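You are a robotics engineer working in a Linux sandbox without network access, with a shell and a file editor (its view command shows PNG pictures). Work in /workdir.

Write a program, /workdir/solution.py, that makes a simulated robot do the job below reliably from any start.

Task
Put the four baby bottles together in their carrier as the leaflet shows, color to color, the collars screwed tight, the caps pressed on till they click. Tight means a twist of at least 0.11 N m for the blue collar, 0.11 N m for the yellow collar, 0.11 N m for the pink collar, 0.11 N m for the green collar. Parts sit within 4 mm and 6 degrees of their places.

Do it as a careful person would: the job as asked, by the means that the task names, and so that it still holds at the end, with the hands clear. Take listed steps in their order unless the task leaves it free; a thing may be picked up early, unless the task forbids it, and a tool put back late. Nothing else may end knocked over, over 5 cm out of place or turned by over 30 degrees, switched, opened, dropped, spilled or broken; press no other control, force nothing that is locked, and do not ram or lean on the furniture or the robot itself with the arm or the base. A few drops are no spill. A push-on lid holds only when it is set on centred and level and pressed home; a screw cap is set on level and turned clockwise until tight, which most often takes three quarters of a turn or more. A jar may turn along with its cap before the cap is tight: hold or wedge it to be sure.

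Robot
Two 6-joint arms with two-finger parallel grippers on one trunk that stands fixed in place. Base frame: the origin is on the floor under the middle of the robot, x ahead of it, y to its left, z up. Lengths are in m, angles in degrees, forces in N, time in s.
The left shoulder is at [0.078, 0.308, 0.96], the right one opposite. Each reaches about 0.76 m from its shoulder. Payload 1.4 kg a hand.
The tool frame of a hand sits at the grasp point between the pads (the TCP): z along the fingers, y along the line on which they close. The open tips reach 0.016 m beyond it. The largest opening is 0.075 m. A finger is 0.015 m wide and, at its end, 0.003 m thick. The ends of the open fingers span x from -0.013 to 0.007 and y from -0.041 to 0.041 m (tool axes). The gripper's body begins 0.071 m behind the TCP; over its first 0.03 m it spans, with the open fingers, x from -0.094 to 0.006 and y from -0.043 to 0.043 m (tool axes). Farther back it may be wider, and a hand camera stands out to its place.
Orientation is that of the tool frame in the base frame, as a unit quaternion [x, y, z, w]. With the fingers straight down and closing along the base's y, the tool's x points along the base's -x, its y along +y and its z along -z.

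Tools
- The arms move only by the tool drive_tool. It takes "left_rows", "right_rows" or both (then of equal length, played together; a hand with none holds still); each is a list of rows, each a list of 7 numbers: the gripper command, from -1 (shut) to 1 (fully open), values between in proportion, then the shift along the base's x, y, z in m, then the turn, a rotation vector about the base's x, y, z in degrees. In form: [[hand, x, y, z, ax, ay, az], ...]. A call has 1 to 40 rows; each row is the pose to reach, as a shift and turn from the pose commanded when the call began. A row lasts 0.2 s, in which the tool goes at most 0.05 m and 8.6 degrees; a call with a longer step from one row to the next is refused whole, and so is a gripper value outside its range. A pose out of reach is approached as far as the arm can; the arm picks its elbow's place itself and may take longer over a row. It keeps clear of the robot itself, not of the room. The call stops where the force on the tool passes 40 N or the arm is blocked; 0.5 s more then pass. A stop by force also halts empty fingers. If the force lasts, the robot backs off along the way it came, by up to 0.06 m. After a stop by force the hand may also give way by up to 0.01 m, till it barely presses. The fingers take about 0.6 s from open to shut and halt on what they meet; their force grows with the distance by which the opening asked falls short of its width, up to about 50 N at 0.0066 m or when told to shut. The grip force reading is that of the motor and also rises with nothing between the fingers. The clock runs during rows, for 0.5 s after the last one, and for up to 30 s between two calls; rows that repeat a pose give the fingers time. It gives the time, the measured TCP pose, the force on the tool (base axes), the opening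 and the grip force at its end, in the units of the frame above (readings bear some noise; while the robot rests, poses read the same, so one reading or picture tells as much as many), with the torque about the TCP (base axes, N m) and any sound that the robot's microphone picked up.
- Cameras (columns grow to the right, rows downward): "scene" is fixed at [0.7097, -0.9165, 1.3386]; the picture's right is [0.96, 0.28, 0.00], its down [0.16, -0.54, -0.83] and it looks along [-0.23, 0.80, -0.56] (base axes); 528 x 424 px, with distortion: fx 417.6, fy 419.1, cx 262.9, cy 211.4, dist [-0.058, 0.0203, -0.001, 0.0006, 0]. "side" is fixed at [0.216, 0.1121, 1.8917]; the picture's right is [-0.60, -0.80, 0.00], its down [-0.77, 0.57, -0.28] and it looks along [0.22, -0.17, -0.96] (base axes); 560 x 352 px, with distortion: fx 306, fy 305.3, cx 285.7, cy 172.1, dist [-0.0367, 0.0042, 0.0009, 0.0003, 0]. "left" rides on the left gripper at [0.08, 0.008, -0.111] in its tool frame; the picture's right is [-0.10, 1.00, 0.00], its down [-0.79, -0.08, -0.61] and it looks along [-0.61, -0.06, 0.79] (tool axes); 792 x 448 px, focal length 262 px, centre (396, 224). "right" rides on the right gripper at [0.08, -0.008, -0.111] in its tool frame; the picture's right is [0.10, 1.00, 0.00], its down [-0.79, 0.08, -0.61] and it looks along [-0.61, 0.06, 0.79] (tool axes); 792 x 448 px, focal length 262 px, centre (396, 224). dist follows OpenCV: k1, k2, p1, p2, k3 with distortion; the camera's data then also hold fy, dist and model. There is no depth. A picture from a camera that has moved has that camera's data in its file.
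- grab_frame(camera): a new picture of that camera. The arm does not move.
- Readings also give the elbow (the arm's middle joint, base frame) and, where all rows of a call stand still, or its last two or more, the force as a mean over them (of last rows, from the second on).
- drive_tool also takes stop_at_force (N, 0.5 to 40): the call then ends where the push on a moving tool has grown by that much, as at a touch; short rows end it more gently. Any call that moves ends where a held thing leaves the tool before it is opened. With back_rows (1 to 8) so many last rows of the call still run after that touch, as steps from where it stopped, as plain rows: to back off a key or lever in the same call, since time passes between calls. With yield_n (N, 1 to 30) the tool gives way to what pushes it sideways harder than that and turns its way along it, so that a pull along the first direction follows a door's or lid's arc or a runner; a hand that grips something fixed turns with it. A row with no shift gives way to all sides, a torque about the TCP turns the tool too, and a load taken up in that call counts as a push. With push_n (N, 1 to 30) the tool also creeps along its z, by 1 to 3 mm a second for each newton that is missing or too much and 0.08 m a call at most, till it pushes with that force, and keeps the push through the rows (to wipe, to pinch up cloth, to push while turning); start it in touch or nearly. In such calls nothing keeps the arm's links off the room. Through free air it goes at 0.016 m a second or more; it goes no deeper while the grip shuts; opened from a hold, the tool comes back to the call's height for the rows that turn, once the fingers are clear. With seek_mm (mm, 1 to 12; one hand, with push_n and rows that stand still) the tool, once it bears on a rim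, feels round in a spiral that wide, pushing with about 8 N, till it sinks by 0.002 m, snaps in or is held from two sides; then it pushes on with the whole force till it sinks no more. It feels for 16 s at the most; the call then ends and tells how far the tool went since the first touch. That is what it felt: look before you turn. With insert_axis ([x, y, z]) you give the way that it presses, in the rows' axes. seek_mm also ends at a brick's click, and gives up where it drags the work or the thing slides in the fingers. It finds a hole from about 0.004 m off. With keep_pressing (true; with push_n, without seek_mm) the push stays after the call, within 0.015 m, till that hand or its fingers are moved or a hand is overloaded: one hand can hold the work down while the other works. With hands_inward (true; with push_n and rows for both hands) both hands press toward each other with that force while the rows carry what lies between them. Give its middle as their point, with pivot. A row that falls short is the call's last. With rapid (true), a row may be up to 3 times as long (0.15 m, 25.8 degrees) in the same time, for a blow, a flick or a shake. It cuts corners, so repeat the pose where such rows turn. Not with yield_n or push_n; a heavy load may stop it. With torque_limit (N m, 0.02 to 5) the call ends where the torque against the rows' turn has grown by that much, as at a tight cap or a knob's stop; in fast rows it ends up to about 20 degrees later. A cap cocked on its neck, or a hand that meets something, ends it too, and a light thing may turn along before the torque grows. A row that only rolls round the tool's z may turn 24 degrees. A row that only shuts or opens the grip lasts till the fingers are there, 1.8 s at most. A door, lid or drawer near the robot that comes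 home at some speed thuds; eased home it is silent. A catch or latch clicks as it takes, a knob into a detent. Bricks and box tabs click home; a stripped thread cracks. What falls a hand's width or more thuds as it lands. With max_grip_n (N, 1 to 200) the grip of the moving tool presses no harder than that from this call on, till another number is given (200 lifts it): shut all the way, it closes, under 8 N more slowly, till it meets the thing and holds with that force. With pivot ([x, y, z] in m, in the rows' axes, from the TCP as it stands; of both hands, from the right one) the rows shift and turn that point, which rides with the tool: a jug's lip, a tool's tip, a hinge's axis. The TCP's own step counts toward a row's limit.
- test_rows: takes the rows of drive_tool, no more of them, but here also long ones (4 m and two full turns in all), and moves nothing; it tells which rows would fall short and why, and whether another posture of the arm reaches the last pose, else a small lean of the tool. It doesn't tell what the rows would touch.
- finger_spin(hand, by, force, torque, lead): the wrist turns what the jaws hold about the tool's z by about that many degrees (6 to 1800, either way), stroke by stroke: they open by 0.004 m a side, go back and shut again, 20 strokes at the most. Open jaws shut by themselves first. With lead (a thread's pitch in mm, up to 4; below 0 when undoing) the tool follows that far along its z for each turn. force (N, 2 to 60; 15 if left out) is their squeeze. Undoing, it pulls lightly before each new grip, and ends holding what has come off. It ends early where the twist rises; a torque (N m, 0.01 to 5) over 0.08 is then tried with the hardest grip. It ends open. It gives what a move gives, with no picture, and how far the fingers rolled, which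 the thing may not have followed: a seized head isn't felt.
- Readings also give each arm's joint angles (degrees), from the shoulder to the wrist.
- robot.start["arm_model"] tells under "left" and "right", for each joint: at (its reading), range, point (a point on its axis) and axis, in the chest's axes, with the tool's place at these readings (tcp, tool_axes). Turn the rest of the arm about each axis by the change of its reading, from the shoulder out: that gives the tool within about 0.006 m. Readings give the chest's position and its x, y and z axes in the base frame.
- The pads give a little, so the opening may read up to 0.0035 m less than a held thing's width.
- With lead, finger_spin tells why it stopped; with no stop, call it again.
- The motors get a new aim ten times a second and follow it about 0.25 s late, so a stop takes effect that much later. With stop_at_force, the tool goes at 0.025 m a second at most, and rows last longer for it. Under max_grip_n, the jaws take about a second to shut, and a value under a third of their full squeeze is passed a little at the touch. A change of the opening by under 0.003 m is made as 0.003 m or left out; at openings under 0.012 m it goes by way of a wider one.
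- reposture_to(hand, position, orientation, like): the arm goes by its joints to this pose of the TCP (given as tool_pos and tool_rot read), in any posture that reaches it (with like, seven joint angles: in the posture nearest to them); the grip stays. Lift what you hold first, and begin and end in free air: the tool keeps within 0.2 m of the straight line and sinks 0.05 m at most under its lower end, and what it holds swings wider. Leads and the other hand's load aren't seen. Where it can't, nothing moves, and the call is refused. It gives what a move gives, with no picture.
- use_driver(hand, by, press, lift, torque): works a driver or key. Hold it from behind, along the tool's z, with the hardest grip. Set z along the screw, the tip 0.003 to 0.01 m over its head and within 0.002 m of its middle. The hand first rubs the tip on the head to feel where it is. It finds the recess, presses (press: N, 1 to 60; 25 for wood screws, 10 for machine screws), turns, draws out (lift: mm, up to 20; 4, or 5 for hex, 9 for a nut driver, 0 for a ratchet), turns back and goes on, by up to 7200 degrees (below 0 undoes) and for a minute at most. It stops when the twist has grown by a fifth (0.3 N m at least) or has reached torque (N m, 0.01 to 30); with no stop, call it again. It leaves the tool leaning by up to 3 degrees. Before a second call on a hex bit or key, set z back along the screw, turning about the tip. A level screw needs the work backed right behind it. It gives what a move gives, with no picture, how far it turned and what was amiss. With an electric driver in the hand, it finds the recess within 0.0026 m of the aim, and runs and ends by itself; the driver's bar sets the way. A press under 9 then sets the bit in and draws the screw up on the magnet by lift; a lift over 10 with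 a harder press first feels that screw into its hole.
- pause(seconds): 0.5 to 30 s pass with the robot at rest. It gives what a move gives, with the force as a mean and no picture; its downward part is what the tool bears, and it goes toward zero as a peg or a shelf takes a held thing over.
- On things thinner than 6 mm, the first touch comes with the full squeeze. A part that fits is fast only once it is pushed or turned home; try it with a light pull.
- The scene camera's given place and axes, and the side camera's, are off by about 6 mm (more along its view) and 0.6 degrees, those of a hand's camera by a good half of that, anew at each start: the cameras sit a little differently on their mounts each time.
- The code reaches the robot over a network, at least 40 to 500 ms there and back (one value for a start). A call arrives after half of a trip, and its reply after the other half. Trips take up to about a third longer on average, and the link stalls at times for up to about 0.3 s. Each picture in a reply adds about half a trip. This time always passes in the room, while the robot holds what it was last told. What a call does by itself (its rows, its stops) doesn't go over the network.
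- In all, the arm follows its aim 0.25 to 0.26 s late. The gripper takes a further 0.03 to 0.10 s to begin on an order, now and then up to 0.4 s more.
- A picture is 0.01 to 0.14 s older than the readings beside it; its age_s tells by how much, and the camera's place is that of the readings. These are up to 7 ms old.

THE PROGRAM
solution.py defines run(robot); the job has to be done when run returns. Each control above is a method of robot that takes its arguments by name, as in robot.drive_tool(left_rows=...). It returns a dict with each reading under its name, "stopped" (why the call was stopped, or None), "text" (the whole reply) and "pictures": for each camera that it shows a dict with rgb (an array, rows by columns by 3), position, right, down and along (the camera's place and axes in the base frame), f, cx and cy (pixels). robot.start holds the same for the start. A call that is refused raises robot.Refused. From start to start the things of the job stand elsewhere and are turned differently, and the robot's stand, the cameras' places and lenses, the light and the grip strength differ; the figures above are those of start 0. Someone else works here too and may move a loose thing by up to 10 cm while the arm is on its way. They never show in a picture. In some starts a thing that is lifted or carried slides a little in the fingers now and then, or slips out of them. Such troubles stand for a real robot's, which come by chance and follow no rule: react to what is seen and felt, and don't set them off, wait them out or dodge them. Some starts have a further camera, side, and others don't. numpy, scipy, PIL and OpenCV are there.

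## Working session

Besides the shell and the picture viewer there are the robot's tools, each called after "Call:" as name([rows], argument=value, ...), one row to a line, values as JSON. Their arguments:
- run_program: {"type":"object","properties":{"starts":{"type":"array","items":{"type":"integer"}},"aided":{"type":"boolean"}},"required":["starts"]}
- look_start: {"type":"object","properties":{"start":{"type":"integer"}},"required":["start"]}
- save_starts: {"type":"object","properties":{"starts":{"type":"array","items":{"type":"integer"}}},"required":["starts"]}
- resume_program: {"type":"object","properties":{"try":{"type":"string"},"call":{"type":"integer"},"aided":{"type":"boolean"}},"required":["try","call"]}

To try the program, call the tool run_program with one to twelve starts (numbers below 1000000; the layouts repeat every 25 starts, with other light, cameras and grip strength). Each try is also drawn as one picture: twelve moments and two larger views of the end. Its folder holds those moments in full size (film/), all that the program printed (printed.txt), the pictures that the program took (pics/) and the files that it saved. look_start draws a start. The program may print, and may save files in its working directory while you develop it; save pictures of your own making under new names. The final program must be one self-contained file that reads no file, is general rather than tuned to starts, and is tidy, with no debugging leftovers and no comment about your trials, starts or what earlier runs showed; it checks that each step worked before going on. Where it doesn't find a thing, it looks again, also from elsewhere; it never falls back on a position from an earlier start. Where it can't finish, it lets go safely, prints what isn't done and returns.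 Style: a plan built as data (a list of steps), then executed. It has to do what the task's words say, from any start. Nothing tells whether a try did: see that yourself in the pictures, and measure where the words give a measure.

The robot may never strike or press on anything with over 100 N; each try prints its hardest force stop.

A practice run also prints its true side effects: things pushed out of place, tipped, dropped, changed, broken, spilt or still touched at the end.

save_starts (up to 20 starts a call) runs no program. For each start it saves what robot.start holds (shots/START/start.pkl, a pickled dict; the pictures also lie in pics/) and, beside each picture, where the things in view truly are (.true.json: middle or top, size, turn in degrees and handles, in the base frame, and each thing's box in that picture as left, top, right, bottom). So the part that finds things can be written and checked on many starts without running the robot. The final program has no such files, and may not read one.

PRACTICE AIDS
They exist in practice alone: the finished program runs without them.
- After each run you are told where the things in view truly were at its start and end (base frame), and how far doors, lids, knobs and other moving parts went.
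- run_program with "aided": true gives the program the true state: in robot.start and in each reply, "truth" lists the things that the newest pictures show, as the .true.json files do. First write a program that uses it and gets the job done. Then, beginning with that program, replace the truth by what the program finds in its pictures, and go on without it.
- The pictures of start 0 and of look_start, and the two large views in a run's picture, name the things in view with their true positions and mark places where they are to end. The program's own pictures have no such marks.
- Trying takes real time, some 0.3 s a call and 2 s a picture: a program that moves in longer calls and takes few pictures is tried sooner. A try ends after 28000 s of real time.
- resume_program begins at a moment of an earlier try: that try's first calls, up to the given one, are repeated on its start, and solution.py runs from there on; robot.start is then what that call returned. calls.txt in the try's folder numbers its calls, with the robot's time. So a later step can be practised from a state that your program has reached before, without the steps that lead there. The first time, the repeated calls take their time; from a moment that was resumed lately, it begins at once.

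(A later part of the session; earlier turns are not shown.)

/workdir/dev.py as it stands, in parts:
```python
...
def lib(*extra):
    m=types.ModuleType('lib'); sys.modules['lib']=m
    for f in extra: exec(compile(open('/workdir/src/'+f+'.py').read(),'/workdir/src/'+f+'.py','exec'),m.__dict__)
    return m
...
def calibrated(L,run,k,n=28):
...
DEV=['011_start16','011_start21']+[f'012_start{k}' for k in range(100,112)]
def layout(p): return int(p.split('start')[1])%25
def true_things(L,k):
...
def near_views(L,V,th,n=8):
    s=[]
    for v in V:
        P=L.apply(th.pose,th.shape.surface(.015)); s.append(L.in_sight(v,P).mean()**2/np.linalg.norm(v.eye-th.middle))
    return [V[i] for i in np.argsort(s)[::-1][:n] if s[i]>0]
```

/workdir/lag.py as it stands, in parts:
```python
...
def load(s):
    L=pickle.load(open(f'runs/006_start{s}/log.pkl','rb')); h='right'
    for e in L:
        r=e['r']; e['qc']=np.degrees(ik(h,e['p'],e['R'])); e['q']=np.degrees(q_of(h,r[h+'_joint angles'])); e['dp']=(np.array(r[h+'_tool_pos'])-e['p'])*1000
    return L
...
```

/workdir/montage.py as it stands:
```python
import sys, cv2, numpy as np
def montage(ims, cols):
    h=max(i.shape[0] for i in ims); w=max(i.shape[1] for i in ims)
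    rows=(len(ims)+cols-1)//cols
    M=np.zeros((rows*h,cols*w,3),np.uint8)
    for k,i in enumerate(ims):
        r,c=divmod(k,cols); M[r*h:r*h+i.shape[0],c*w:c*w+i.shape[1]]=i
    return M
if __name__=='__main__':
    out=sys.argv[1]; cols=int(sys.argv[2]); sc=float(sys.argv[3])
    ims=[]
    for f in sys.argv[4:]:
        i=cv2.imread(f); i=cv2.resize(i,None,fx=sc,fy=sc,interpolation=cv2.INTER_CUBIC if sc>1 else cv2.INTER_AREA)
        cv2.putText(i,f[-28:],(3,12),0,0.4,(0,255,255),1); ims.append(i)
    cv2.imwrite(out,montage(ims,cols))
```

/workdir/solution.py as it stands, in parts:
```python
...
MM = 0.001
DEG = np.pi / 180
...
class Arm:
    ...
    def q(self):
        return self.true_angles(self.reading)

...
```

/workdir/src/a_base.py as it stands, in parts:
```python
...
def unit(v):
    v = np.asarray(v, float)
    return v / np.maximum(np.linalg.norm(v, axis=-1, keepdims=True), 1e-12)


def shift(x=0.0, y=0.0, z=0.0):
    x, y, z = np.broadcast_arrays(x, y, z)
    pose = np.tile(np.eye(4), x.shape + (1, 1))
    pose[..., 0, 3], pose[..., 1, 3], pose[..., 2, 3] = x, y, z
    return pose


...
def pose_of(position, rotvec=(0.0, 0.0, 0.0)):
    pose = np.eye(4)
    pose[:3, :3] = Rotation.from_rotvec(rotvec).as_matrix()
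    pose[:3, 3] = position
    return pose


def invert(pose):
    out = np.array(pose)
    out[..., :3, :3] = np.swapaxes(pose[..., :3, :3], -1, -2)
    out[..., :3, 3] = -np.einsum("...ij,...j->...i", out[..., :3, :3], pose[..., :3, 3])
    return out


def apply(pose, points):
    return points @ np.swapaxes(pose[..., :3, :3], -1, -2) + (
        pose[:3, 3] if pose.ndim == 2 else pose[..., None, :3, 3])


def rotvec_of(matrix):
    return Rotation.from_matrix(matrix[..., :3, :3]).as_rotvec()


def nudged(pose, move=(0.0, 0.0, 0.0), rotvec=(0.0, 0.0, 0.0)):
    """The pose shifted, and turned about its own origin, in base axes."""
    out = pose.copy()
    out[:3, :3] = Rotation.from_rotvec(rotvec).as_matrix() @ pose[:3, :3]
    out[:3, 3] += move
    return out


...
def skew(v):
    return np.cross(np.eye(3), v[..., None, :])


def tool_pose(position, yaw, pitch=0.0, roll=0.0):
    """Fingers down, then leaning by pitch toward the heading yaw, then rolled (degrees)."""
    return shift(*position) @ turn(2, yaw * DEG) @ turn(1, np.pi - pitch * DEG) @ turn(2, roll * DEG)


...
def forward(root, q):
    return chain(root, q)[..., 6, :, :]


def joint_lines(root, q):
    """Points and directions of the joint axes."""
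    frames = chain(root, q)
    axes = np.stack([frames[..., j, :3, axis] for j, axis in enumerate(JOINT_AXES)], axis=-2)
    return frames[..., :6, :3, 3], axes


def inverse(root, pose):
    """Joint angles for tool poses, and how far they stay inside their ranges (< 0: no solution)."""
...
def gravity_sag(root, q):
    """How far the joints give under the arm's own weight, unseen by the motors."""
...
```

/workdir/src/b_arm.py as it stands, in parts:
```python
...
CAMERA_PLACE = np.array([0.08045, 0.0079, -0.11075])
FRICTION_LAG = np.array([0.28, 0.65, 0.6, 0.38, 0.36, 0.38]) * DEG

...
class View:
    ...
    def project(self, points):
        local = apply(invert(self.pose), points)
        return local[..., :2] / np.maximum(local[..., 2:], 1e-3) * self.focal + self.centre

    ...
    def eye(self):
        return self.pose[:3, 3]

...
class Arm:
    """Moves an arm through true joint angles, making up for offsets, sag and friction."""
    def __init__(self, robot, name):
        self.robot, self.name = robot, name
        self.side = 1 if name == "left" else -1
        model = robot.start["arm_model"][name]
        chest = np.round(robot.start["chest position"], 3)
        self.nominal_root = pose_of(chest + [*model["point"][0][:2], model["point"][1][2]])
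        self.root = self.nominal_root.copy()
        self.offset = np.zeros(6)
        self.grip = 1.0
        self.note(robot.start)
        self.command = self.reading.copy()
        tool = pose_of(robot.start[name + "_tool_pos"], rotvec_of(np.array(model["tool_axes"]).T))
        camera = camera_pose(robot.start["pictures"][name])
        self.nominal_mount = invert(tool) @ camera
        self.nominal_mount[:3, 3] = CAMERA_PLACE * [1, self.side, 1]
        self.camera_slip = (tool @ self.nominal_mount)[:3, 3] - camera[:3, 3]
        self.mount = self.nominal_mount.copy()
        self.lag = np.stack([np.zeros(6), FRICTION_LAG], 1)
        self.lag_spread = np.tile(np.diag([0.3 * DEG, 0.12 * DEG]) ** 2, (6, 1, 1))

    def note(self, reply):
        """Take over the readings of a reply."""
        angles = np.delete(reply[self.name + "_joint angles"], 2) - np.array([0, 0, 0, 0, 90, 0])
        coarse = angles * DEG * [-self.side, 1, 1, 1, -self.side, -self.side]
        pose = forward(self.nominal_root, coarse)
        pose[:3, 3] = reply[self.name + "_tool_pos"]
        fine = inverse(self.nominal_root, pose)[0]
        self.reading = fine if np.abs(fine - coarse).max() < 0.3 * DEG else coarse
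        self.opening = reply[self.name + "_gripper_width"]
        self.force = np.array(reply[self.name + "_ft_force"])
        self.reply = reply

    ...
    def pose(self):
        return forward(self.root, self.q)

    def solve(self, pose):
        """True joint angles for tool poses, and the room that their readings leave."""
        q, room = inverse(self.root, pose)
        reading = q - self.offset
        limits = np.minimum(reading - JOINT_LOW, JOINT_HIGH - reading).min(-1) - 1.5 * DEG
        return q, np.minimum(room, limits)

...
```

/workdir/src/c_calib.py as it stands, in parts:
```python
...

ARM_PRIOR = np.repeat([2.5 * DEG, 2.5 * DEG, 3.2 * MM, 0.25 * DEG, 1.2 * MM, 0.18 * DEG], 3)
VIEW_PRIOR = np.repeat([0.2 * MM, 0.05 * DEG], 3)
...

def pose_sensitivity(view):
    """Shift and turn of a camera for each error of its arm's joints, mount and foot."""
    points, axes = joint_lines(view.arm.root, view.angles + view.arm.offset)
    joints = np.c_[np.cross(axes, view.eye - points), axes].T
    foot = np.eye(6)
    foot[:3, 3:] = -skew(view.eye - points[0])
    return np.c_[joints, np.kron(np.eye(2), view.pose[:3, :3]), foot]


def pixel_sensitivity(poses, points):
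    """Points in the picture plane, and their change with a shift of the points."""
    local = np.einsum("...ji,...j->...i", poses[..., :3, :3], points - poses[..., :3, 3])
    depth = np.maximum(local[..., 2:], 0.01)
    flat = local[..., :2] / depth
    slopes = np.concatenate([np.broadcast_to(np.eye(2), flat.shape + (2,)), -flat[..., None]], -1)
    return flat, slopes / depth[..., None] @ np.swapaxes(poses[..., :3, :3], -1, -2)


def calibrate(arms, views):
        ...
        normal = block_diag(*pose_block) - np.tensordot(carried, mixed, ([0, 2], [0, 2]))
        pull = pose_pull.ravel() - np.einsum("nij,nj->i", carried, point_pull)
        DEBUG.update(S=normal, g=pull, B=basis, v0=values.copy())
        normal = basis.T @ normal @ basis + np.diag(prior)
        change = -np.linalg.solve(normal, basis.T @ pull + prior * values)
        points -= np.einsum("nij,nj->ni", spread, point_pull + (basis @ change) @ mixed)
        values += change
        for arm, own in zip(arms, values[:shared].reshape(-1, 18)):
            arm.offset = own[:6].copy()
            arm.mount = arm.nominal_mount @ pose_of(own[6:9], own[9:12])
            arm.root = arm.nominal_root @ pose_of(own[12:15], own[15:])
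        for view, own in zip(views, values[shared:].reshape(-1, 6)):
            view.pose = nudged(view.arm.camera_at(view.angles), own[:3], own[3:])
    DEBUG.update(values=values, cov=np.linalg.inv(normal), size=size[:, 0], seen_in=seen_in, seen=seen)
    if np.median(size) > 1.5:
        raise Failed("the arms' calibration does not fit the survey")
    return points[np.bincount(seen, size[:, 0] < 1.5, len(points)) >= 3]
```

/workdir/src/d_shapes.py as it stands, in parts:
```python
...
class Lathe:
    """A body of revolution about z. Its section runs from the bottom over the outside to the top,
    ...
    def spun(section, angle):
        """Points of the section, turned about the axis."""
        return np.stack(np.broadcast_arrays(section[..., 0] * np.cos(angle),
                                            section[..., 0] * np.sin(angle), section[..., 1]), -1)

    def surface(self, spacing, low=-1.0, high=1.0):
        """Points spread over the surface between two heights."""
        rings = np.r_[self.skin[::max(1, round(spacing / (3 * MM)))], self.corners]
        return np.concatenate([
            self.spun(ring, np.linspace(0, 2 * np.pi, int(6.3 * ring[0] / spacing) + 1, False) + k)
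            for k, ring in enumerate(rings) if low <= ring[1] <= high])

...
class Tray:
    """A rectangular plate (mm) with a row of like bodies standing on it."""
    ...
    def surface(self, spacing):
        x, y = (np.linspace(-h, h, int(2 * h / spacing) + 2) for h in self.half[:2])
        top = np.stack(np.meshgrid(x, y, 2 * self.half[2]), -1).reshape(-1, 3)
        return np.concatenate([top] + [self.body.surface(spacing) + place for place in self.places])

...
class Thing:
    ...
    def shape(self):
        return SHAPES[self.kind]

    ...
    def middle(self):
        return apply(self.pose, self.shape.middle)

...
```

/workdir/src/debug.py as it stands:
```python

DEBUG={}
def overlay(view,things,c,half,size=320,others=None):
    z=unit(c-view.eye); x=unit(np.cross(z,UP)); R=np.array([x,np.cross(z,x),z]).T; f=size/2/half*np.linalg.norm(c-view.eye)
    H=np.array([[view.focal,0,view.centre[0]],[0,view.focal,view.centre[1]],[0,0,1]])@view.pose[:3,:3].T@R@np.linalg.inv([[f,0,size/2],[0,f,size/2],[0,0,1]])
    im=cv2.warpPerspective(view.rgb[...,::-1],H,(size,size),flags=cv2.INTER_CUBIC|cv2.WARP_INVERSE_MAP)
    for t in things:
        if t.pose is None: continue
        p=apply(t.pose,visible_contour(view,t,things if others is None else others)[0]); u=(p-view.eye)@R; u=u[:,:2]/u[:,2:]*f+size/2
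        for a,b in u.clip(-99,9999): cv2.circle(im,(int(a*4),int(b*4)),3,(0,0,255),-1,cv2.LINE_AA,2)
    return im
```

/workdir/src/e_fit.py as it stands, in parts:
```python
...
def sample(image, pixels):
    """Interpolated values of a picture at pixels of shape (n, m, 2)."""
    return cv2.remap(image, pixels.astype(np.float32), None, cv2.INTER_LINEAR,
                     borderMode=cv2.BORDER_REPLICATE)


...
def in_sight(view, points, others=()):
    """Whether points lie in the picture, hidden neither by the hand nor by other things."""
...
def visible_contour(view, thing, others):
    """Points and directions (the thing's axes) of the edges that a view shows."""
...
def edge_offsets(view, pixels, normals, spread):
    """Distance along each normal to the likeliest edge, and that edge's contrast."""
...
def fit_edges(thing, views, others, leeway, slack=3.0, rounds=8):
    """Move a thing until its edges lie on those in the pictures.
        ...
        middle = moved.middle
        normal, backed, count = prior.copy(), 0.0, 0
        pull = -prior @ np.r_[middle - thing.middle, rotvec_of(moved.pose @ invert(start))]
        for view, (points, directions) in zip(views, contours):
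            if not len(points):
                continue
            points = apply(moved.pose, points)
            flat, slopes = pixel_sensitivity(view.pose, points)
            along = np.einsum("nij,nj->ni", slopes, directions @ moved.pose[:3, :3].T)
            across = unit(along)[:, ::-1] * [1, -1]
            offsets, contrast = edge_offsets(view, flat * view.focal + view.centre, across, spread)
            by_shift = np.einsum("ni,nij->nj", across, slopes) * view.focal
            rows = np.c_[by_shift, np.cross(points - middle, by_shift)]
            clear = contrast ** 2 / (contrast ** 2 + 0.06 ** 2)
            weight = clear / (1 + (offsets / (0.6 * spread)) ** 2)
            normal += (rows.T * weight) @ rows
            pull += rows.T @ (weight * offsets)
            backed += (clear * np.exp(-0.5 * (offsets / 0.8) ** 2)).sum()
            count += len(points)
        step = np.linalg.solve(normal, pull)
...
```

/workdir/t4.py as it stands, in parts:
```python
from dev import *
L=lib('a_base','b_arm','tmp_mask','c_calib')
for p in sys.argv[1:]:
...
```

View /workdir/tmp/a.png

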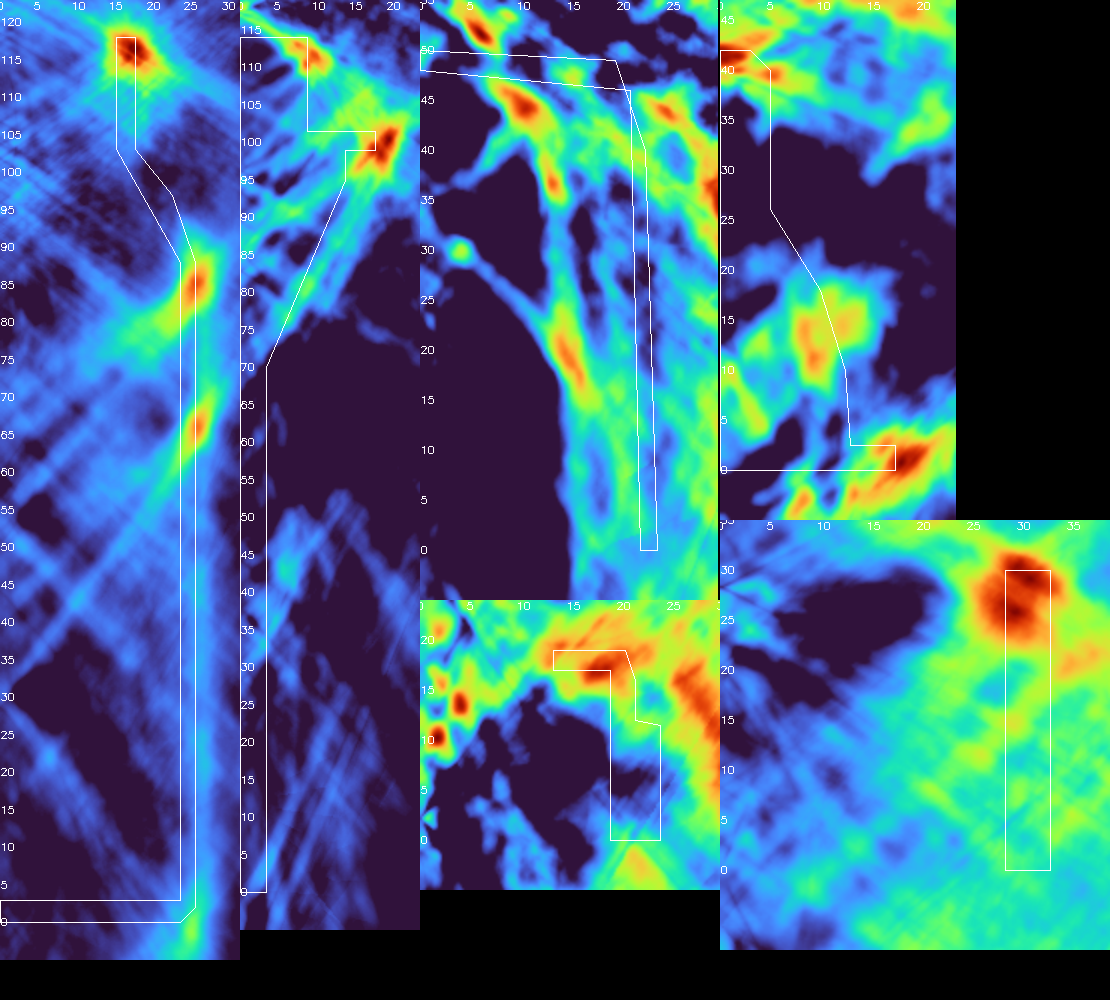

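```bash
cd /workdir && cat > t9.py <<'EOF'
from dev import *
L=lib('a_base','b_arm','debug','c_calib','d_shapes','e_fit'); from lib import *
from montage import montage
ims=[]
for p in DEV[:2]:
    k=layout(p); A,V,X=calibrated(L,p,k); T=true_things(L,k)
    sc=np.r_[[1/L.DEG]*6,[1e3]*3,[1/L.DEG]*3,[1e3]*3,[1/L.DEG]*3]; print(DEBUG['values'][:36].reshape(2,18)*sc)
    for n in ('blue cap','green bottle'):
        th=[t for t in T if str(t)==n][0]
        for v in near_views(L,V[:28],th,3): ims.append(overlay(v,[t for t in T if t.t['tilt']==0],th.middle,.08,260))
cv2.imwrite('tmp/a.png',montage(ims,6))
EOF
python t9.py
```

```text
[[-0.   -0.05 -0.86 -0.4  -2.01 -1.8   0.36 -2.18  2.5   0.02  0.24  0.16  0.01 -0.63  0.09 -0.06  0.07 -0.  ]
 [ 0.24  0.19 -1.04 -1.74 -0.82 -0.93 -2.9  -0.52  0.51  0.23  0.28  0.26 -0.01  0.63 -0.09  0.04 -0.07  0.  ]]
[[-3.21 -0.54 -0.87 -7.12  0.45 -0.32  0.6  -1.5  -1.32 -0.28  0.3   0.22 -0.13 -0.34 -0.22  0.08  0.29 -0.02]
 [-2.93  0.11 -0.11  0.71  2.06  1.04 -1.4   2.05  0.87  0.31 -0.01  0.03  0.13  0.34  0.22 -0.03 -0.29 -0.02]]
```

View /workdir/tmp/a.png

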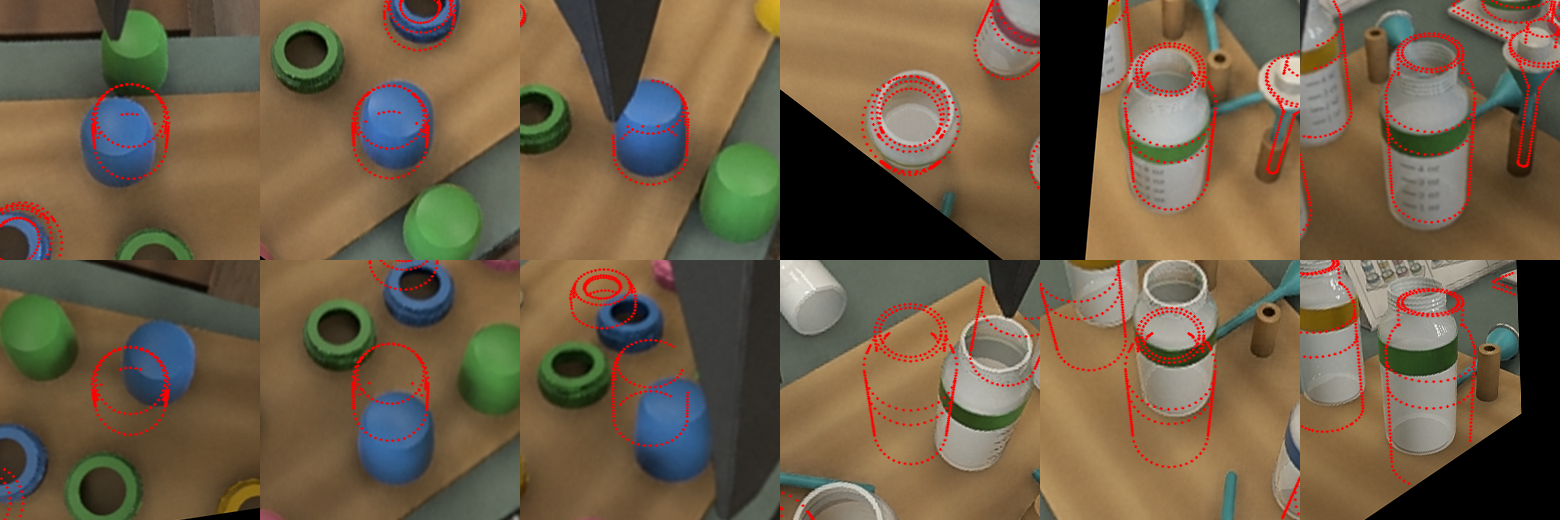

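```bash
cd /workdir && cat > t10.py <<'EOF'
from dev import *
L=lib('a_base','b_arm','debug','c_calib','d_shapes','e_fit'); from lib import *
from scipy.optimize import least_squares
for p in DEV:
    k=layout(p); A,V,X=calibrated(L,p,k); T=true_things(L,k)
    # global rigid fit from colour-free cue: edge support over a coarse search of yaw and shift
    U=[t for t in T if t.t['tilt']==0 and t.kind in('bottle','cap','collar','carrier')]
    P0=[t.pose.copy() for t in U]; vs=[near_views(L,V[:28],t,4) for t in U]
    pts=[[apply(t.pose,Lathe.spun(np.array([24.,{'bottle':73,'cap':25,'collar':8}[t.kind]])*MM*[.7,1],np.arange(8)*.785))] if t.kind!='carrier' else None for t in U]
    def hue(v,c):
        r,g,b=v.rgb.astype(float).transpose(2,0,1); s=r+g+b+30
        return cv2.GaussianBlur(np.float32(np.clip({'blue':(b-(r+g)/2)/s*6,'green':(g-np.maximum(r,b))/s*8,'pink':np.minimum(r-g,2*(b-g))/s*8,'yellow':(g-2*b)/s*6}[c],0,1)),(0,0),3)
    H={(id(v),t.colour):hue(v,t.colour) for t,w in zip(U,vs) for v in w if t.kind!='carrier'}
    def sc(x):
        G=pose_of(x[:3]*MM,(0,0,x[3]*DEG)); return -sum(sample(H[id(v),t.colour],v.project(apply(G,q[0]))[None]).mean() for t,w,q in zip(U,vs,pts) if q for v in w)
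    from scipy.optimize import minimize
    x=min((minimize(sc,[0,0,0,y],method='Powell',options=dict(xtol=.05,ftol=1e-3)) for y in(-4,0,4)),key=lambda r:r.fun).x; G=pose_of(x[:3]*MM,(0,0,x[3]*DEG))
    for it in range(3):
        a=[];b=[]
        for t,p0 in zip(U,P0):
            t.pose=G@p0; f=fit_edges(t,near_views(L,V[:28],t,8),U,[8*MM]*3+[.2*DEG]*2+[2*DEG],4)
            if f.support>.35: a.append(apply(p0,t.shape.middle)); b.append(apply(f.pose,t.shape.middle))
        if len(a)<3: break
        a=np.array(a);b=np.array(b); r=least_squares(lambda x:(apply(pose_of(x[:3]*MM,x[3:]*DEG),a-[0,0,.75])+[0,0,.75]-b).ravel()*1e3,np.zeros(6),loss='soft_l1'); G=shift(0,0,.75)@pose_of(r.x[:3]*MM,r.x[3:]*DEG)@shift(0,0,-.75)
    fl=X[np.abs(X[:,2])<.06]; c=least_squares(lambda c:fl[:,2]-np.c_[fl[:,:2]-[.4,0],np.ones(len(fl))]@c,np.zeros(3),loss='soft_l1',f_scale=.003).x if len(fl)>5 else np.zeros(3)
    print(p,len(a),r.x,np.abs(r.fun).mean().round(2),'floor',len(fl),c*[57.3,57.3,1e3],'off',A[0].offset[:2]/DEG,A[1].offset[:2]/DEG)
    pickle.dump(G,open(f'runs/{p}/G.pkl','wb'))
EOF
python t10.py
```

```text
011_start16 6 [ 3.19 -0.49  3.08  0.15  0.92  0.61] 0.44 floor 0 [0. 0. 0.] off [-0.   -0.05] [0.24 0.19]
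011_start21 7 [10.35  2.2   1.61 -0.13  0.9  -3.54] 0.72 floor 0 [0. 0. 0.] off [-3.21 -0.54] [-2.93  0.11]
012_start100 6 [-5.95  1.44  3.25  0.15  1.46  0.08] 0.52 floor 1 [0. 0. 0.] off [0.1  0.64] [ 0.06 -0.03]
012_start101 6 [ 2.89 -1.11  2.13  0.15  0.94 -0.29] 0.5 floor 0 [0. 0. 0.] off [-0.44  0.26] [ 0.11 -0.06]
012_start102 7 [-16.2   -0.59   8.1    0.29   0.77   1.16] 0.33 floor 0 [0. 0. 0.] off [ 0.75 -0.02] [ 0.89 -0.45]
012_start103 6 [-8.54 -5.38  5.67  0.22  1.1   2.12] 0.47 floor 2 [0. 0. 0.] off [ 2.44 -0.09] [ 2.63 -0.16]
012_start104 6 [-14.95   0.65   7.47  -0.22   0.8   -2.81] 0.53 floor 0 [0. 0. 0.] off [-2.46 -0.39] [-2.95 -0.34]
012_start105 7 [ 0.52 -4.05  1.2   0.11  0.53  1.99] 0.53 floor 0 [0. 0. 0.] off [2.48 0.01] [ 1.82 -0.48]
012_start106 3 [-11.77  -0.03  16.06   2.12   1.11  -0.54] 0.07 floor 1 [0. 0. 0.] off [-0.84 -0.09] [-0.72  0.33]
012_start107 6 [-9.54 -2.17 -2.52  0.29  0.34 -0.25] 0.46 floor 0 [0. 0. 0.] off [-0.02  0.22] [-0.15  0.25]
012_start108 8 [-4.98 -2.55  3.26  0.1   1.    1.11] 0.49 floor 0 [0. 0. 0.] off [1.85 0.07] [ 1.15 -0.03]
012_start109 6 [-0.47 -1.24  3.38 -0.05  0.72  0.48] 0.3 floor 0 [0. 0. 0.] off [ 0.76 -0.35] [ 0.69 -0.23]
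012_start110 7 [5.29 1.87 1.67 0.07 0.9  0.01] 0.5 floor 0 [0. 0. 0.] off [0.32 0.37] [-0.43 -0.11]
012_start111 8 [-19.04  -3.2    8.29  -0.01   0.4    1.54] 0.47 floor 0 [0. 0. 0.] off [ 2.02 -1.  ] [ 1.64 -0.59]
```

```bash
cd /workdir && cat > t11.py <<'EOF'
from dev import *
L=lib('a_base','b_arm','debug','c_calib','d_shapes','e_fit'); from lib import *
E=[];R=[];Z=[]
g=[(x,y,z,p) for x in(.25,.3,.35,.4,.45,.5) for y in(.0,.1,.2,.3,.4) for z in(.76,.85,.95) for p in (0,20)]
for p in DEV:
    if '106' in p: continue
    k=layout(p); A,V,X=calibrated(L,p,k); G=pickle.load(open(f'runs/{p}/G.pkl','rb'))
    for a in A:
        root=invert(G)@a.root; R.append(np.r_[(root-a.nominal_root)[:3,3]*1e3*[1,a.side,1],rotvec_of(root)/DEG*[a.side,1,a.side]+[0,0,a.offset[0]/DEG*a.side],a.offset[1:]/DEG])
        T=np.array([tool_pose((x,y*a.side,z),0,pp) for x,y,z,pp in g]); q,room=inverse(a.nominal_root,T)
        E.append(((forward(root,q+a.offset+gravity_sag(a.root,q))-T)[:,:3,3]*1e3*[1,a.side,1]+np.where(room>0,0,np.nan)[:,None]))
R=np.array(R);E=np.array(E); print(R.mean(0),R.std(0)); s=np.linalg.norm(E.std(0),axis=1)
for i in np.argsort(s)[:5]: print(g[i],E[:,i].mean(0),E[:,i].std(0))
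EOF
python t11.py
```

```text
[ 1.46 -0.13 -2.69 -0.03 -0.83  0.07 -0.11 -0.51  0.32  0.43 -0.8 ] [12.47  2.18  3.18  0.18  0.34  0.36  0.34  0.3   2.91  1.1   1.74]
(0.4, 0.3, 0.85, 0) [ 1.18 -0.27 -0.25] [0.54 0.63 0.91]
(0.45, 0.3, 0.85, 0) [ 0.92 -0.21 -0.56] [0.52 0.65 0.93]
(0.35, 0.3, 0.85, 0) [ 1.46 -0.33 -0.08] [0.58 0.75 0.97]
(0.4, 0.3, 0.76, 0) [ 2.19 -0.31 -0.13] [0.65 0.8  0.92]
(0.45, 0.3, 0.76, 0) [ 1.59 -0.25 -0.45] [0.57 0.86 0.92]
```

```bash
cd /workdir && python - <<'EOF'
s=open('src/c_calib.py').read()
s=s.replace('''ARM_PRIOR = np.repeat([2.5 * DEG, 2.5 * DEG, 3.2 * MM, 0.25 * DEG, 1.2 * MM, 0.18 * DEG], 3)''','''ARM_PRIOR = np.r_[np.array([0.4, 0.4, 0.6, 3, 1.5, 2]) * DEG,
                  np.repeat([3.2 * MM, 0.25 * DEG, 1 * MM, 0.25 * DEG], 3)]''')
a=s.index('def pose_sensitivity'); b=s.index('def pixel_sensitivity')
s=s[:a]+'''def pose_sensitivity(view):
    """Shift and turn of a camera for each of its arm's errors (see Arm.set_errors)."""
    arm = view.arm
    points, axes = joint_lines(arm.root, view.angles + arm.offset)
    middle_points, middle_axes = joint_lines(arm.root, arm.middle_angles + arm.offset)
    moves = np.cross(axes, view.eye - points) - np.cross(middle_axes, arm.middle - middle_points)
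    foot = np.eye(6)
    foot[:3, 3:] = -skew(view.eye - arm.middle)
    return np.c_[np.c_[moves, axes].T, np.kron(np.eye(2), view.pose[:3, :3]), foot]


'''+s[b:]
a=s.index('            arm.offset = own[:6]'); b=s.index('        for view, own in zip(views, values')
s=s[:a]+'            arm.set_errors(own)\n'+s[b:]
open('src/c_calib.py','w').write(s)
s=open('src/b_arm.py').read()
s=s.replace('''        self.root = self.nominal_root.copy()
''','')
s=s.replace('''        self.offset = np.zeros(6)
''','''        self.middle = np.array([0.42, 0.3 * self.side, 0.85])
        reading = inverse(self.nominal_root, tool_pose(self.middle, 0))[0]
        self.middle_angles = reading + gravity_sag(self.nominal_root, reading)
''')
s=s.replace('''        self.mount = self.nominal_mount.copy()
''','''        self.set_errors(np.zeros(18))
''')
s=s.replace('''    def note(self, reply):''','''    def set_errors(self, errors):
        """Joint offsets, shift and turn of the camera, shift and turn of the arm's foot.

        In the middle of the workspace the tool's position reads right but for the foot's shift."""
        self.offset = errors[:6].copy()
        self.mount = self.nominal_mount @ pose_of(errors[6:9], errors[9:12])
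        root = nudged(self.nominal_root, rotvec=errors[15:] + [0, FOOT_LEAN, 0])
        miss = self.middle - forward(root, self.middle_angles + self.offset)[:3, 3]
        self.root = nudged(root, miss + errors[12:15])

    def note(self, reply):''')
s=s.replace("FRICTION_LAG = ","FOOT_LEAN = -0.83 * DEG\nFRICTION_LAG = ",1)
open('src/b_arm.py','w').write(s)
EOF
sed -i "s/'tmp_mask','c_calib'/'debug','c_calib','d_shapes'/" t4.py; rm runs/*/cal.pkl; export OMP_NUM_THREADS=1; (python t4.py 011_start16 012_start10{0,1,2,3,4,5} & python t4.py 011_start21 012_start1{06,07,08,09,10,11}; wait) | cut -c1-120; sed -i 's/for y in(-4,0,4)/for y in(0,)/; s/,.floor.*$/)/' t10.py; python t10.py; python t8.py | head -20
```

```text
011_start21 992 0.34 [ 21  39  52 101 117] rms [0.1  0.09 0.14 0.09 0.06 0.05]
012_start106 601 0.32 [ 0  2  5 53 68] rms [0.06 0.09 0.06 0.03 0.03 0.04]
012_start107 951 0.33 [  0  31  47 100 152] rms [0.07 0.07 0.07 0.03 0.02 0.03]
012_start108 1061 0.35 [ 26  79 122 130 162] rms [0.08 0.09 0.07 0.03 0.03 0.06]
012_start109 934 0.33 [ 24  57 105 105 107] rms [0.09 0.08 0.07 0.03 0.03 0.05]
012_start110 935 0.35 [  8  64  76 123 150] rms [0.08 0.1  0.06 0.03 0.04 0.04]
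012_start111 666 0.35 [ 0  0 63 97 98] rms [0.08 0.09 0.1  0.06 0.06 0.03]
011_start16 1028 0.32 [ 15  15  34 127 203] rms [0.07 0.08 0.08 0.03 0.03 0.04]
012_start100 794 0.33 [  0   3  38  57 118] rms [0.06 0.08 0.05 0.04 0.02 0.03]
012_start101 1011 0.34 [  0  14  77 114 131] rms [0.12 0.11 0.09 0.03 0.04 0.04]
012_start102 973 0.34 [ 33  70  75  86 137] rms [0.09 0.11 0.09 0.04 0.04 0.04]
012_start103 710 0.32 [ 5 40 47 70 93] rms [0.08 0.08 0.07 0.04 0.04 0.04]
012_start104 844 0.34 [  0   1  21  84 115] rms [0.11 0.11 0.13 0.06 0.07 0.04]
012_start105 866 0.31 [ 19  76  90 105 130] rms [0.1  0.09 0.08 0.03 0.04 0.03]
16 white carrier [-0.77 -0.47  1.86] 0.39 7078 0.32
16 yellow bottle [-1.12  0.26 -0.06] 0.39 1936 0.1
16 teal tube [-1.79 -0.12  0.18] 0.38 1312 0.07
16 pink bottle [-1.23 -0.27  0.23] 0.41 2057 0.1
16 beige nipple [-0.39  0.02 -0.39] 0.43 1023 0.07
16 green bottle [-1.6   0.34  0.35] 0.43 2106 0.09
16 beige nipple [-1.38  0.01  0.54] 0.48 1000 0.07
16 blue collar [-0.07  0.16  0.31] 0.57 1584 0.08
16 blue cap [-0.34  0.3  -1.72] 0.38 1204 0.07
21 white carrier [-1.02 -0.97  1.08] 0.42 6687 0.32
21 blue bottle [-0.82  0.33 -1.34] 0.54 2099 0.1
21 yellow bottle [ 0.55  0.93 -1.55] 0.42 2082 0.11
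21 beige nipple [-1.16 -0.51 -0.75] 0.35 1014 0.06
21 green bottle [-0.02 -0.25 -0.93] 0.44 2258 0.1
21 beige nipple [-0.93 -0.86 -0.23] 0.44 1011 0.08
21 blue collar [-0.52 -1.01  0.12] 0.53 1625 0.07
21 blue cap [-1.23 -1.23 -2.95] 0.45 1267 0.07
21 yellow collar [-0.92 -0.89  0.01] 0.49 1634 0.07Traceback (most recent call last):
  File "/workdir/t10.py", line 26, in <module>
    print(p,len(a),r.x,np.abs(r.fun).mean().round(2))
                   ^
NameError: name 'r' is not defined
```

View /workdir/tmp/a.png

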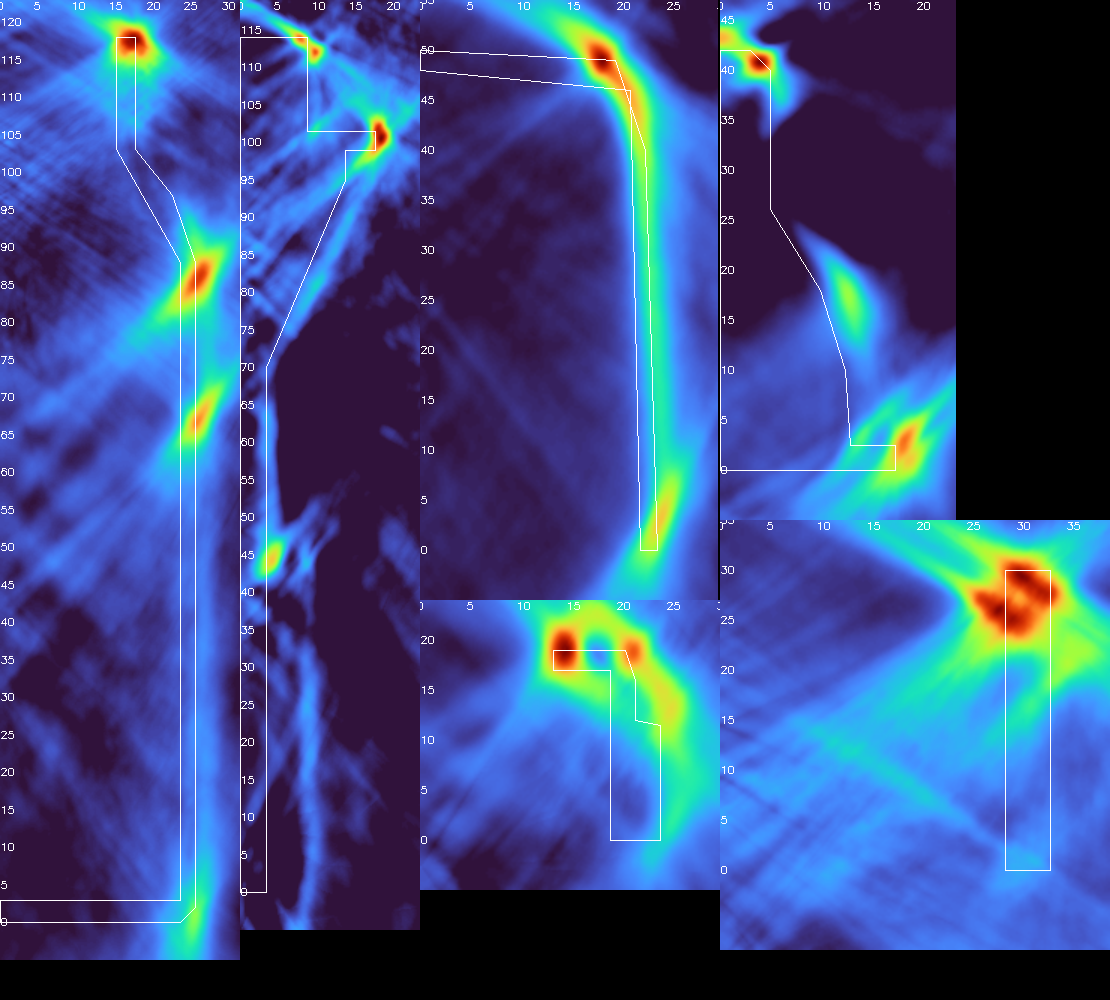

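```bash
cd /workdir && cat > t12.py <<'EOF'
from dev import *
L=lib('a_base','b_arm','debug','c_calib','d_shapes','e_fit'); from lib import *
from montage import montage
SEC={
"bottle":[(0,0,0),(24,0,0),(26,3,1),(26,67.5,1),(26,86.5,1),(26,91,0),(23.5,97,0),(18.3,103,0),(18.3,118,1),(15.7,118,1),(15.7,103,0),(24,88,0),(24,3,0),(0,3,0)],
"tube":[(0,0,0),(3.5,0,1),(3.5,68,0),(8,80,0),(13.5,92,0),(14,99,0),(18,99,1),(18,101.5,1),(9.5,101.5,0),(9.5,112,1),(8,114,1),(0,114,0)],
"nipple":[(0,0,0),(17.5,0,1),(17.5,2.5,1),(13.2,2.5,1),(13.5,10,0),(12.3,17,0),(9,24,0),(5,28,0),(5.5,38,0),(4,42,0),(0,42,0)],
"collar":[(19,0,1),(24,0,1),(24,12.5,0),(22,13,0),(22,16.5,0),(21,19,1),(14.2,19,1),(14.2,17,0),(19,17,0)],
"cap":[(22,0,1),(23.6,0,1),(23,20,0),(21.8,40,0),(20.3,46,0),(17.8,50,1),(0,50,0),(0,48,0),(19,46,0)],
"carrier":[(27.5,0,0),(32,0,0),(32,15,1),(32,25,1),(32,28,1),(30,30,0),(27.5,27,1)]}
def setshape(k):
    if k=='carrier': SHAPES[k]=Tray((330,90,6),Lathe(SEC[k]),[(x,0,6) for x in(-120,-40,40,120)])
    else: SHAPES[k]=Lathe(SEC[k])
for k in SEC: SEC[k]=np.array(SEC[k],float); setshape(k)
items=[]
for p in DEV[:9]:
    k=layout(p); A,V,X=calibrated(L,p,k); T=true_things(L,k); V=[v for i,v in enumerate(V) if i<28 or 'c' in v.cache['e']]; U=[o for o in T if o.t['tilt']==0]
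    for th in U:
        if th.kind=='nipple' and th.middle[0]<.38 and '011' in p: continue
        vs=[v for v in near_views(L,V,th,10) if np.linalg.norm(v.eye-th.middle)<(.3 if th.kind!='carrier' else .35)]
        if len(vs)>1: items.append((th,vs,U,th.pose[2,3]))
    for v in V: v.cache.pop('e')
for it in range(6):
    N={k:[np.eye(2*len(SEC[k]))*30.,np.zeros(2*len(SEC[k])),[],[]] for k in SEC}; wl=np.zeros((4,2,2))
    for th,vs,U,z in items:
        th.pose[2,3]=z; f=fit_edges(th,vs,U,[5*MM]*2+[.1*MM]+[.03*DEG]*2+[2*DEG],2,4); th.pose=f.pose; N[th.kind][2].append(f.support); N[th.kind][3].append(f.pose[2,3]-z)
        if f.support<.3: continue
        S=th.shape.body if th.kind=='carrier' else th.shape; n=len(S.corners)
        for v in vs:
            P,D=visible_contour(v,th,U); Q=P
            if th.kind=='carrier':
                w=np.abs(P[:,None,0]-th.shape.places[:,0]).argmin(1); Q=P-th.shape.places[w]; keep=Q[:,2]>.001; P,D,Q,w=P[keep],D[keep],Q[keep],w[keep]
            if not len(P): continue
            flat,sl=pixel_sensitivity(v.pose,apply(th.pose,P)); sl=sl@th.pose[:3,:3]; ac=unit(np.einsum('nij,nj->ni',sl,D))[:,::-1]*[1,-1]
            off,c=edge_offsets(v,flat*v.focal+v.centre,ac,1.3); b=np.einsum('ni,nij->nj',ac,sl)*v.focal*MM; wt=c**2/(c**2+.06**2)/(1+(off/.8)**2)
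            rh=np.c_[np.hypot(Q[:,0],Q[:,1]),Q[:,2]]; st=np.roll(S.corners,-1,0)-S.corners; o=rh[:,None]-S.corners; t=np.clip((o*st).sum(-1)/(st**2).sum(-1),0,1); j=np.linalg.norm(o-t[...,None]*st,axis=-1).argmin(1); i=np.arange(len(j)); t=t[i,j]
            g=np.c_[(b[:,:2]*unit(Q[:,:2])).sum(1),b[:,2]]; J=np.zeros((len(j),n,2)); J[i,j]+=g*(1-t)[:,None]; J[i,(j+1)%n]+=g*t[:,None]; J=J.reshape(len(j),-1)
            N[th.kind][0]+=(J.T*wt)@J; N[th.kind][1]+=J.T@(wt*off)
            if th.kind=='carrier': np.add.at(wl,w,np.stack([b[:,:2]*(wt*off)[:,None],b[:,:2]**2*wt[:,None]],1))
    for k in SEC:
        d=np.linalg.solve(N[k][0],N[k][1]).reshape(-1,2); d[SEC[k][:,0]==0]=0; SEC[k][:,:2]+=1.3*d; setshape(k)
    print({k:(len(N[k][2]),round(float(np.mean(N[k][2])),3),round(float(np.mean(N[k][3])*1e3),2)) for k in SEC},(wl[:,0]/wl[:,1]).ravel())
for k in SEC: print(k,[(round(float(a),1),round(float(b),1),int(c)) for a,b,c in SEC[k]])
ims=[]
for k in SEC:
    c=sorted([(np.linalg.norm(v.eye-th.middle)+(1-in_sight(v,apply(th.pose,th.shape.surface(.02))).mean())*(k!='carrier'),i,j) for i,(th,vs,U,z) in enumerate(items) if th.kind==k for j,v in enumerate(vs)])
    for _,i,j in c[:3:2]:
        th,vs,U,z=items[i]; ims.append(overlay(vs[j],[th],th.middle,min(th.shape.reach*1.1,.085),390,U))
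cv2.imwrite('tmp/a.png',montage(ims,4))
EOF
python t12.py
```

```text
{'bottle': (18, 0.477, -0.07), 'tube': (1, 0.407, 0.06), 'nipple': (4, 0.435, -0.07), 'collar': (3, 0.613, 0.04), 'cap': (2, 0.378, -0.18), 'carrier': (6, 0.389, 0.19)} [-0.06  0.   -0.31 -0.01 -0.02  0.02  0.4  -0.01]
{'bottle': (18, 0.556, -0.06), 'tube': (1, 0.46, 0.04), 'nipple': (4, 0.535, -0.08), 'collar': (3, 0.637, 0.06), 'cap': (2, 0.456, -0.38), 'carrier': (6, 0.405, 0.21)} [-0.07  0.01 -0.38  0.01  0.01  0.01  0.46 -0.03]
{'bottle': (18, 0.59, -0.06), 'tube': (1, 0.47, 0.03), 'nipple': (4, 0.551, -0.06), 'collar': (3, 0.665, 0.05), 'cap': (2, 0.556, -0.51), 'carrier': (6, 0.417, 0.22)} [-0.06  0.03 -0.47  0.01  0.05  0.    0.5  -0.04]
{'bottle': (18, 0.603, -0.06), 'tube': (1, 0.478, 0.02), 'nipple': (4, 0.551, -0.05), 'collar': (3, 0.683, 0.05), 'cap': (2, 0.608, -0.36), 'carrier': (6, 0.426, 0.23)} [-0.07  0.03 -0.52  0.01  0.08 -0.    0.55 -0.04]
{'bottle': (18, 0.606, -0.05), 'tube': (1, 0.48, 0.02), 'nipple': (4, 0.551, -0.03), 'collar': (3, 0.688, 0.04), 'cap': (2, 0.602, -0.27), 'carrier': (6, 0.433, 0.22)} [-0.1   0.03 -0.52  0.01  0.09 -0.02  0.58 -0.05]
{'bottle': (18, 0.611, -0.05), 'tube': (1, 0.482, 0.02), 'nipple': (4, 0.551, -0.02), 'collar': (3, 0.69, 0.03), 'cap': (2, 0.603, -0.21), 'carrier': (6, 0.442, 0.22)} [-0.15  0.01 -0.49  0.01  0.09 -0.02  0.59 -0.04]
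bottle [(0.0, 0.0, 0), (24.3, -0.0, 0), (25.5, 1.2, 1), (26.5, 67.6, 1), (26.4, 86.2, 1), (25.7, 90.3, 0), (23.3, 96.4, 0), (18.7, 103.1, 0), (18.5, 117.6, 1), (16.3, 117.5, 1), (16.1, 102.2, 0), (23.2, 87.6, 0), (23.9, 3.1, 0), (0.0, 3.0, 0)]
tube [(0.0, 0.0, 0), (3.8, -0.0, 1), (3.8, 68.3, 0), (8.8, 79.7, 0), (14.4, 91.7, 0), (14.0, 99.0, 0), (17.9, 99.5, 1), (18.4, 101.6, 1), (9.7, 101.6, 0), (9.8, 111.8, 1), (8.0, 113.9, 1), (0.0, 114.0, 0)]
nipple [(0.0, 0.0, 0), (17.1, -0.4, 1), (18.2, 2.4, 1), (13.7, 2.6, 1), (13.8, 10.2, 0), (12.5, 17.2, 0), (8.3, 23.5, 0), (5.3, 28.4, 0), (5.3, 37.6, 0), (3.4, 40.9, 0), (0.0, 42.0, 0)]
collar [(20.1, 0.6, 1), (24.4, 0.5, 1), (24.5, 12.2, 0), (21.1, 13.1, 0), (21.7, 17.1, 0), (21.2, 18.7, 1), (14.3, 18.9, 1), (14.8, 18.2, 0), (18.6, 16.6, 0)]
cap [(22.3, 0.0, 1), (23.8, 0.6, 1), (23.0, 19.9, 0), (21.4, 40.1, 0), (19.0, 45.4, 0), (18.0, 47.3, 1), (0.0, 50.0, 0), (0.0, 48.0, 0), (19.6, 44.9, 0)]
carrier [(27.5, -0.0, 0), (31.0, 0.0, 0), (31.4, 17.0, 1), (31.7, 27.4, 1), (31.9, 28.0, 1), (30.2, 30.6, 0), (27.7, 26.9, 1)]
```

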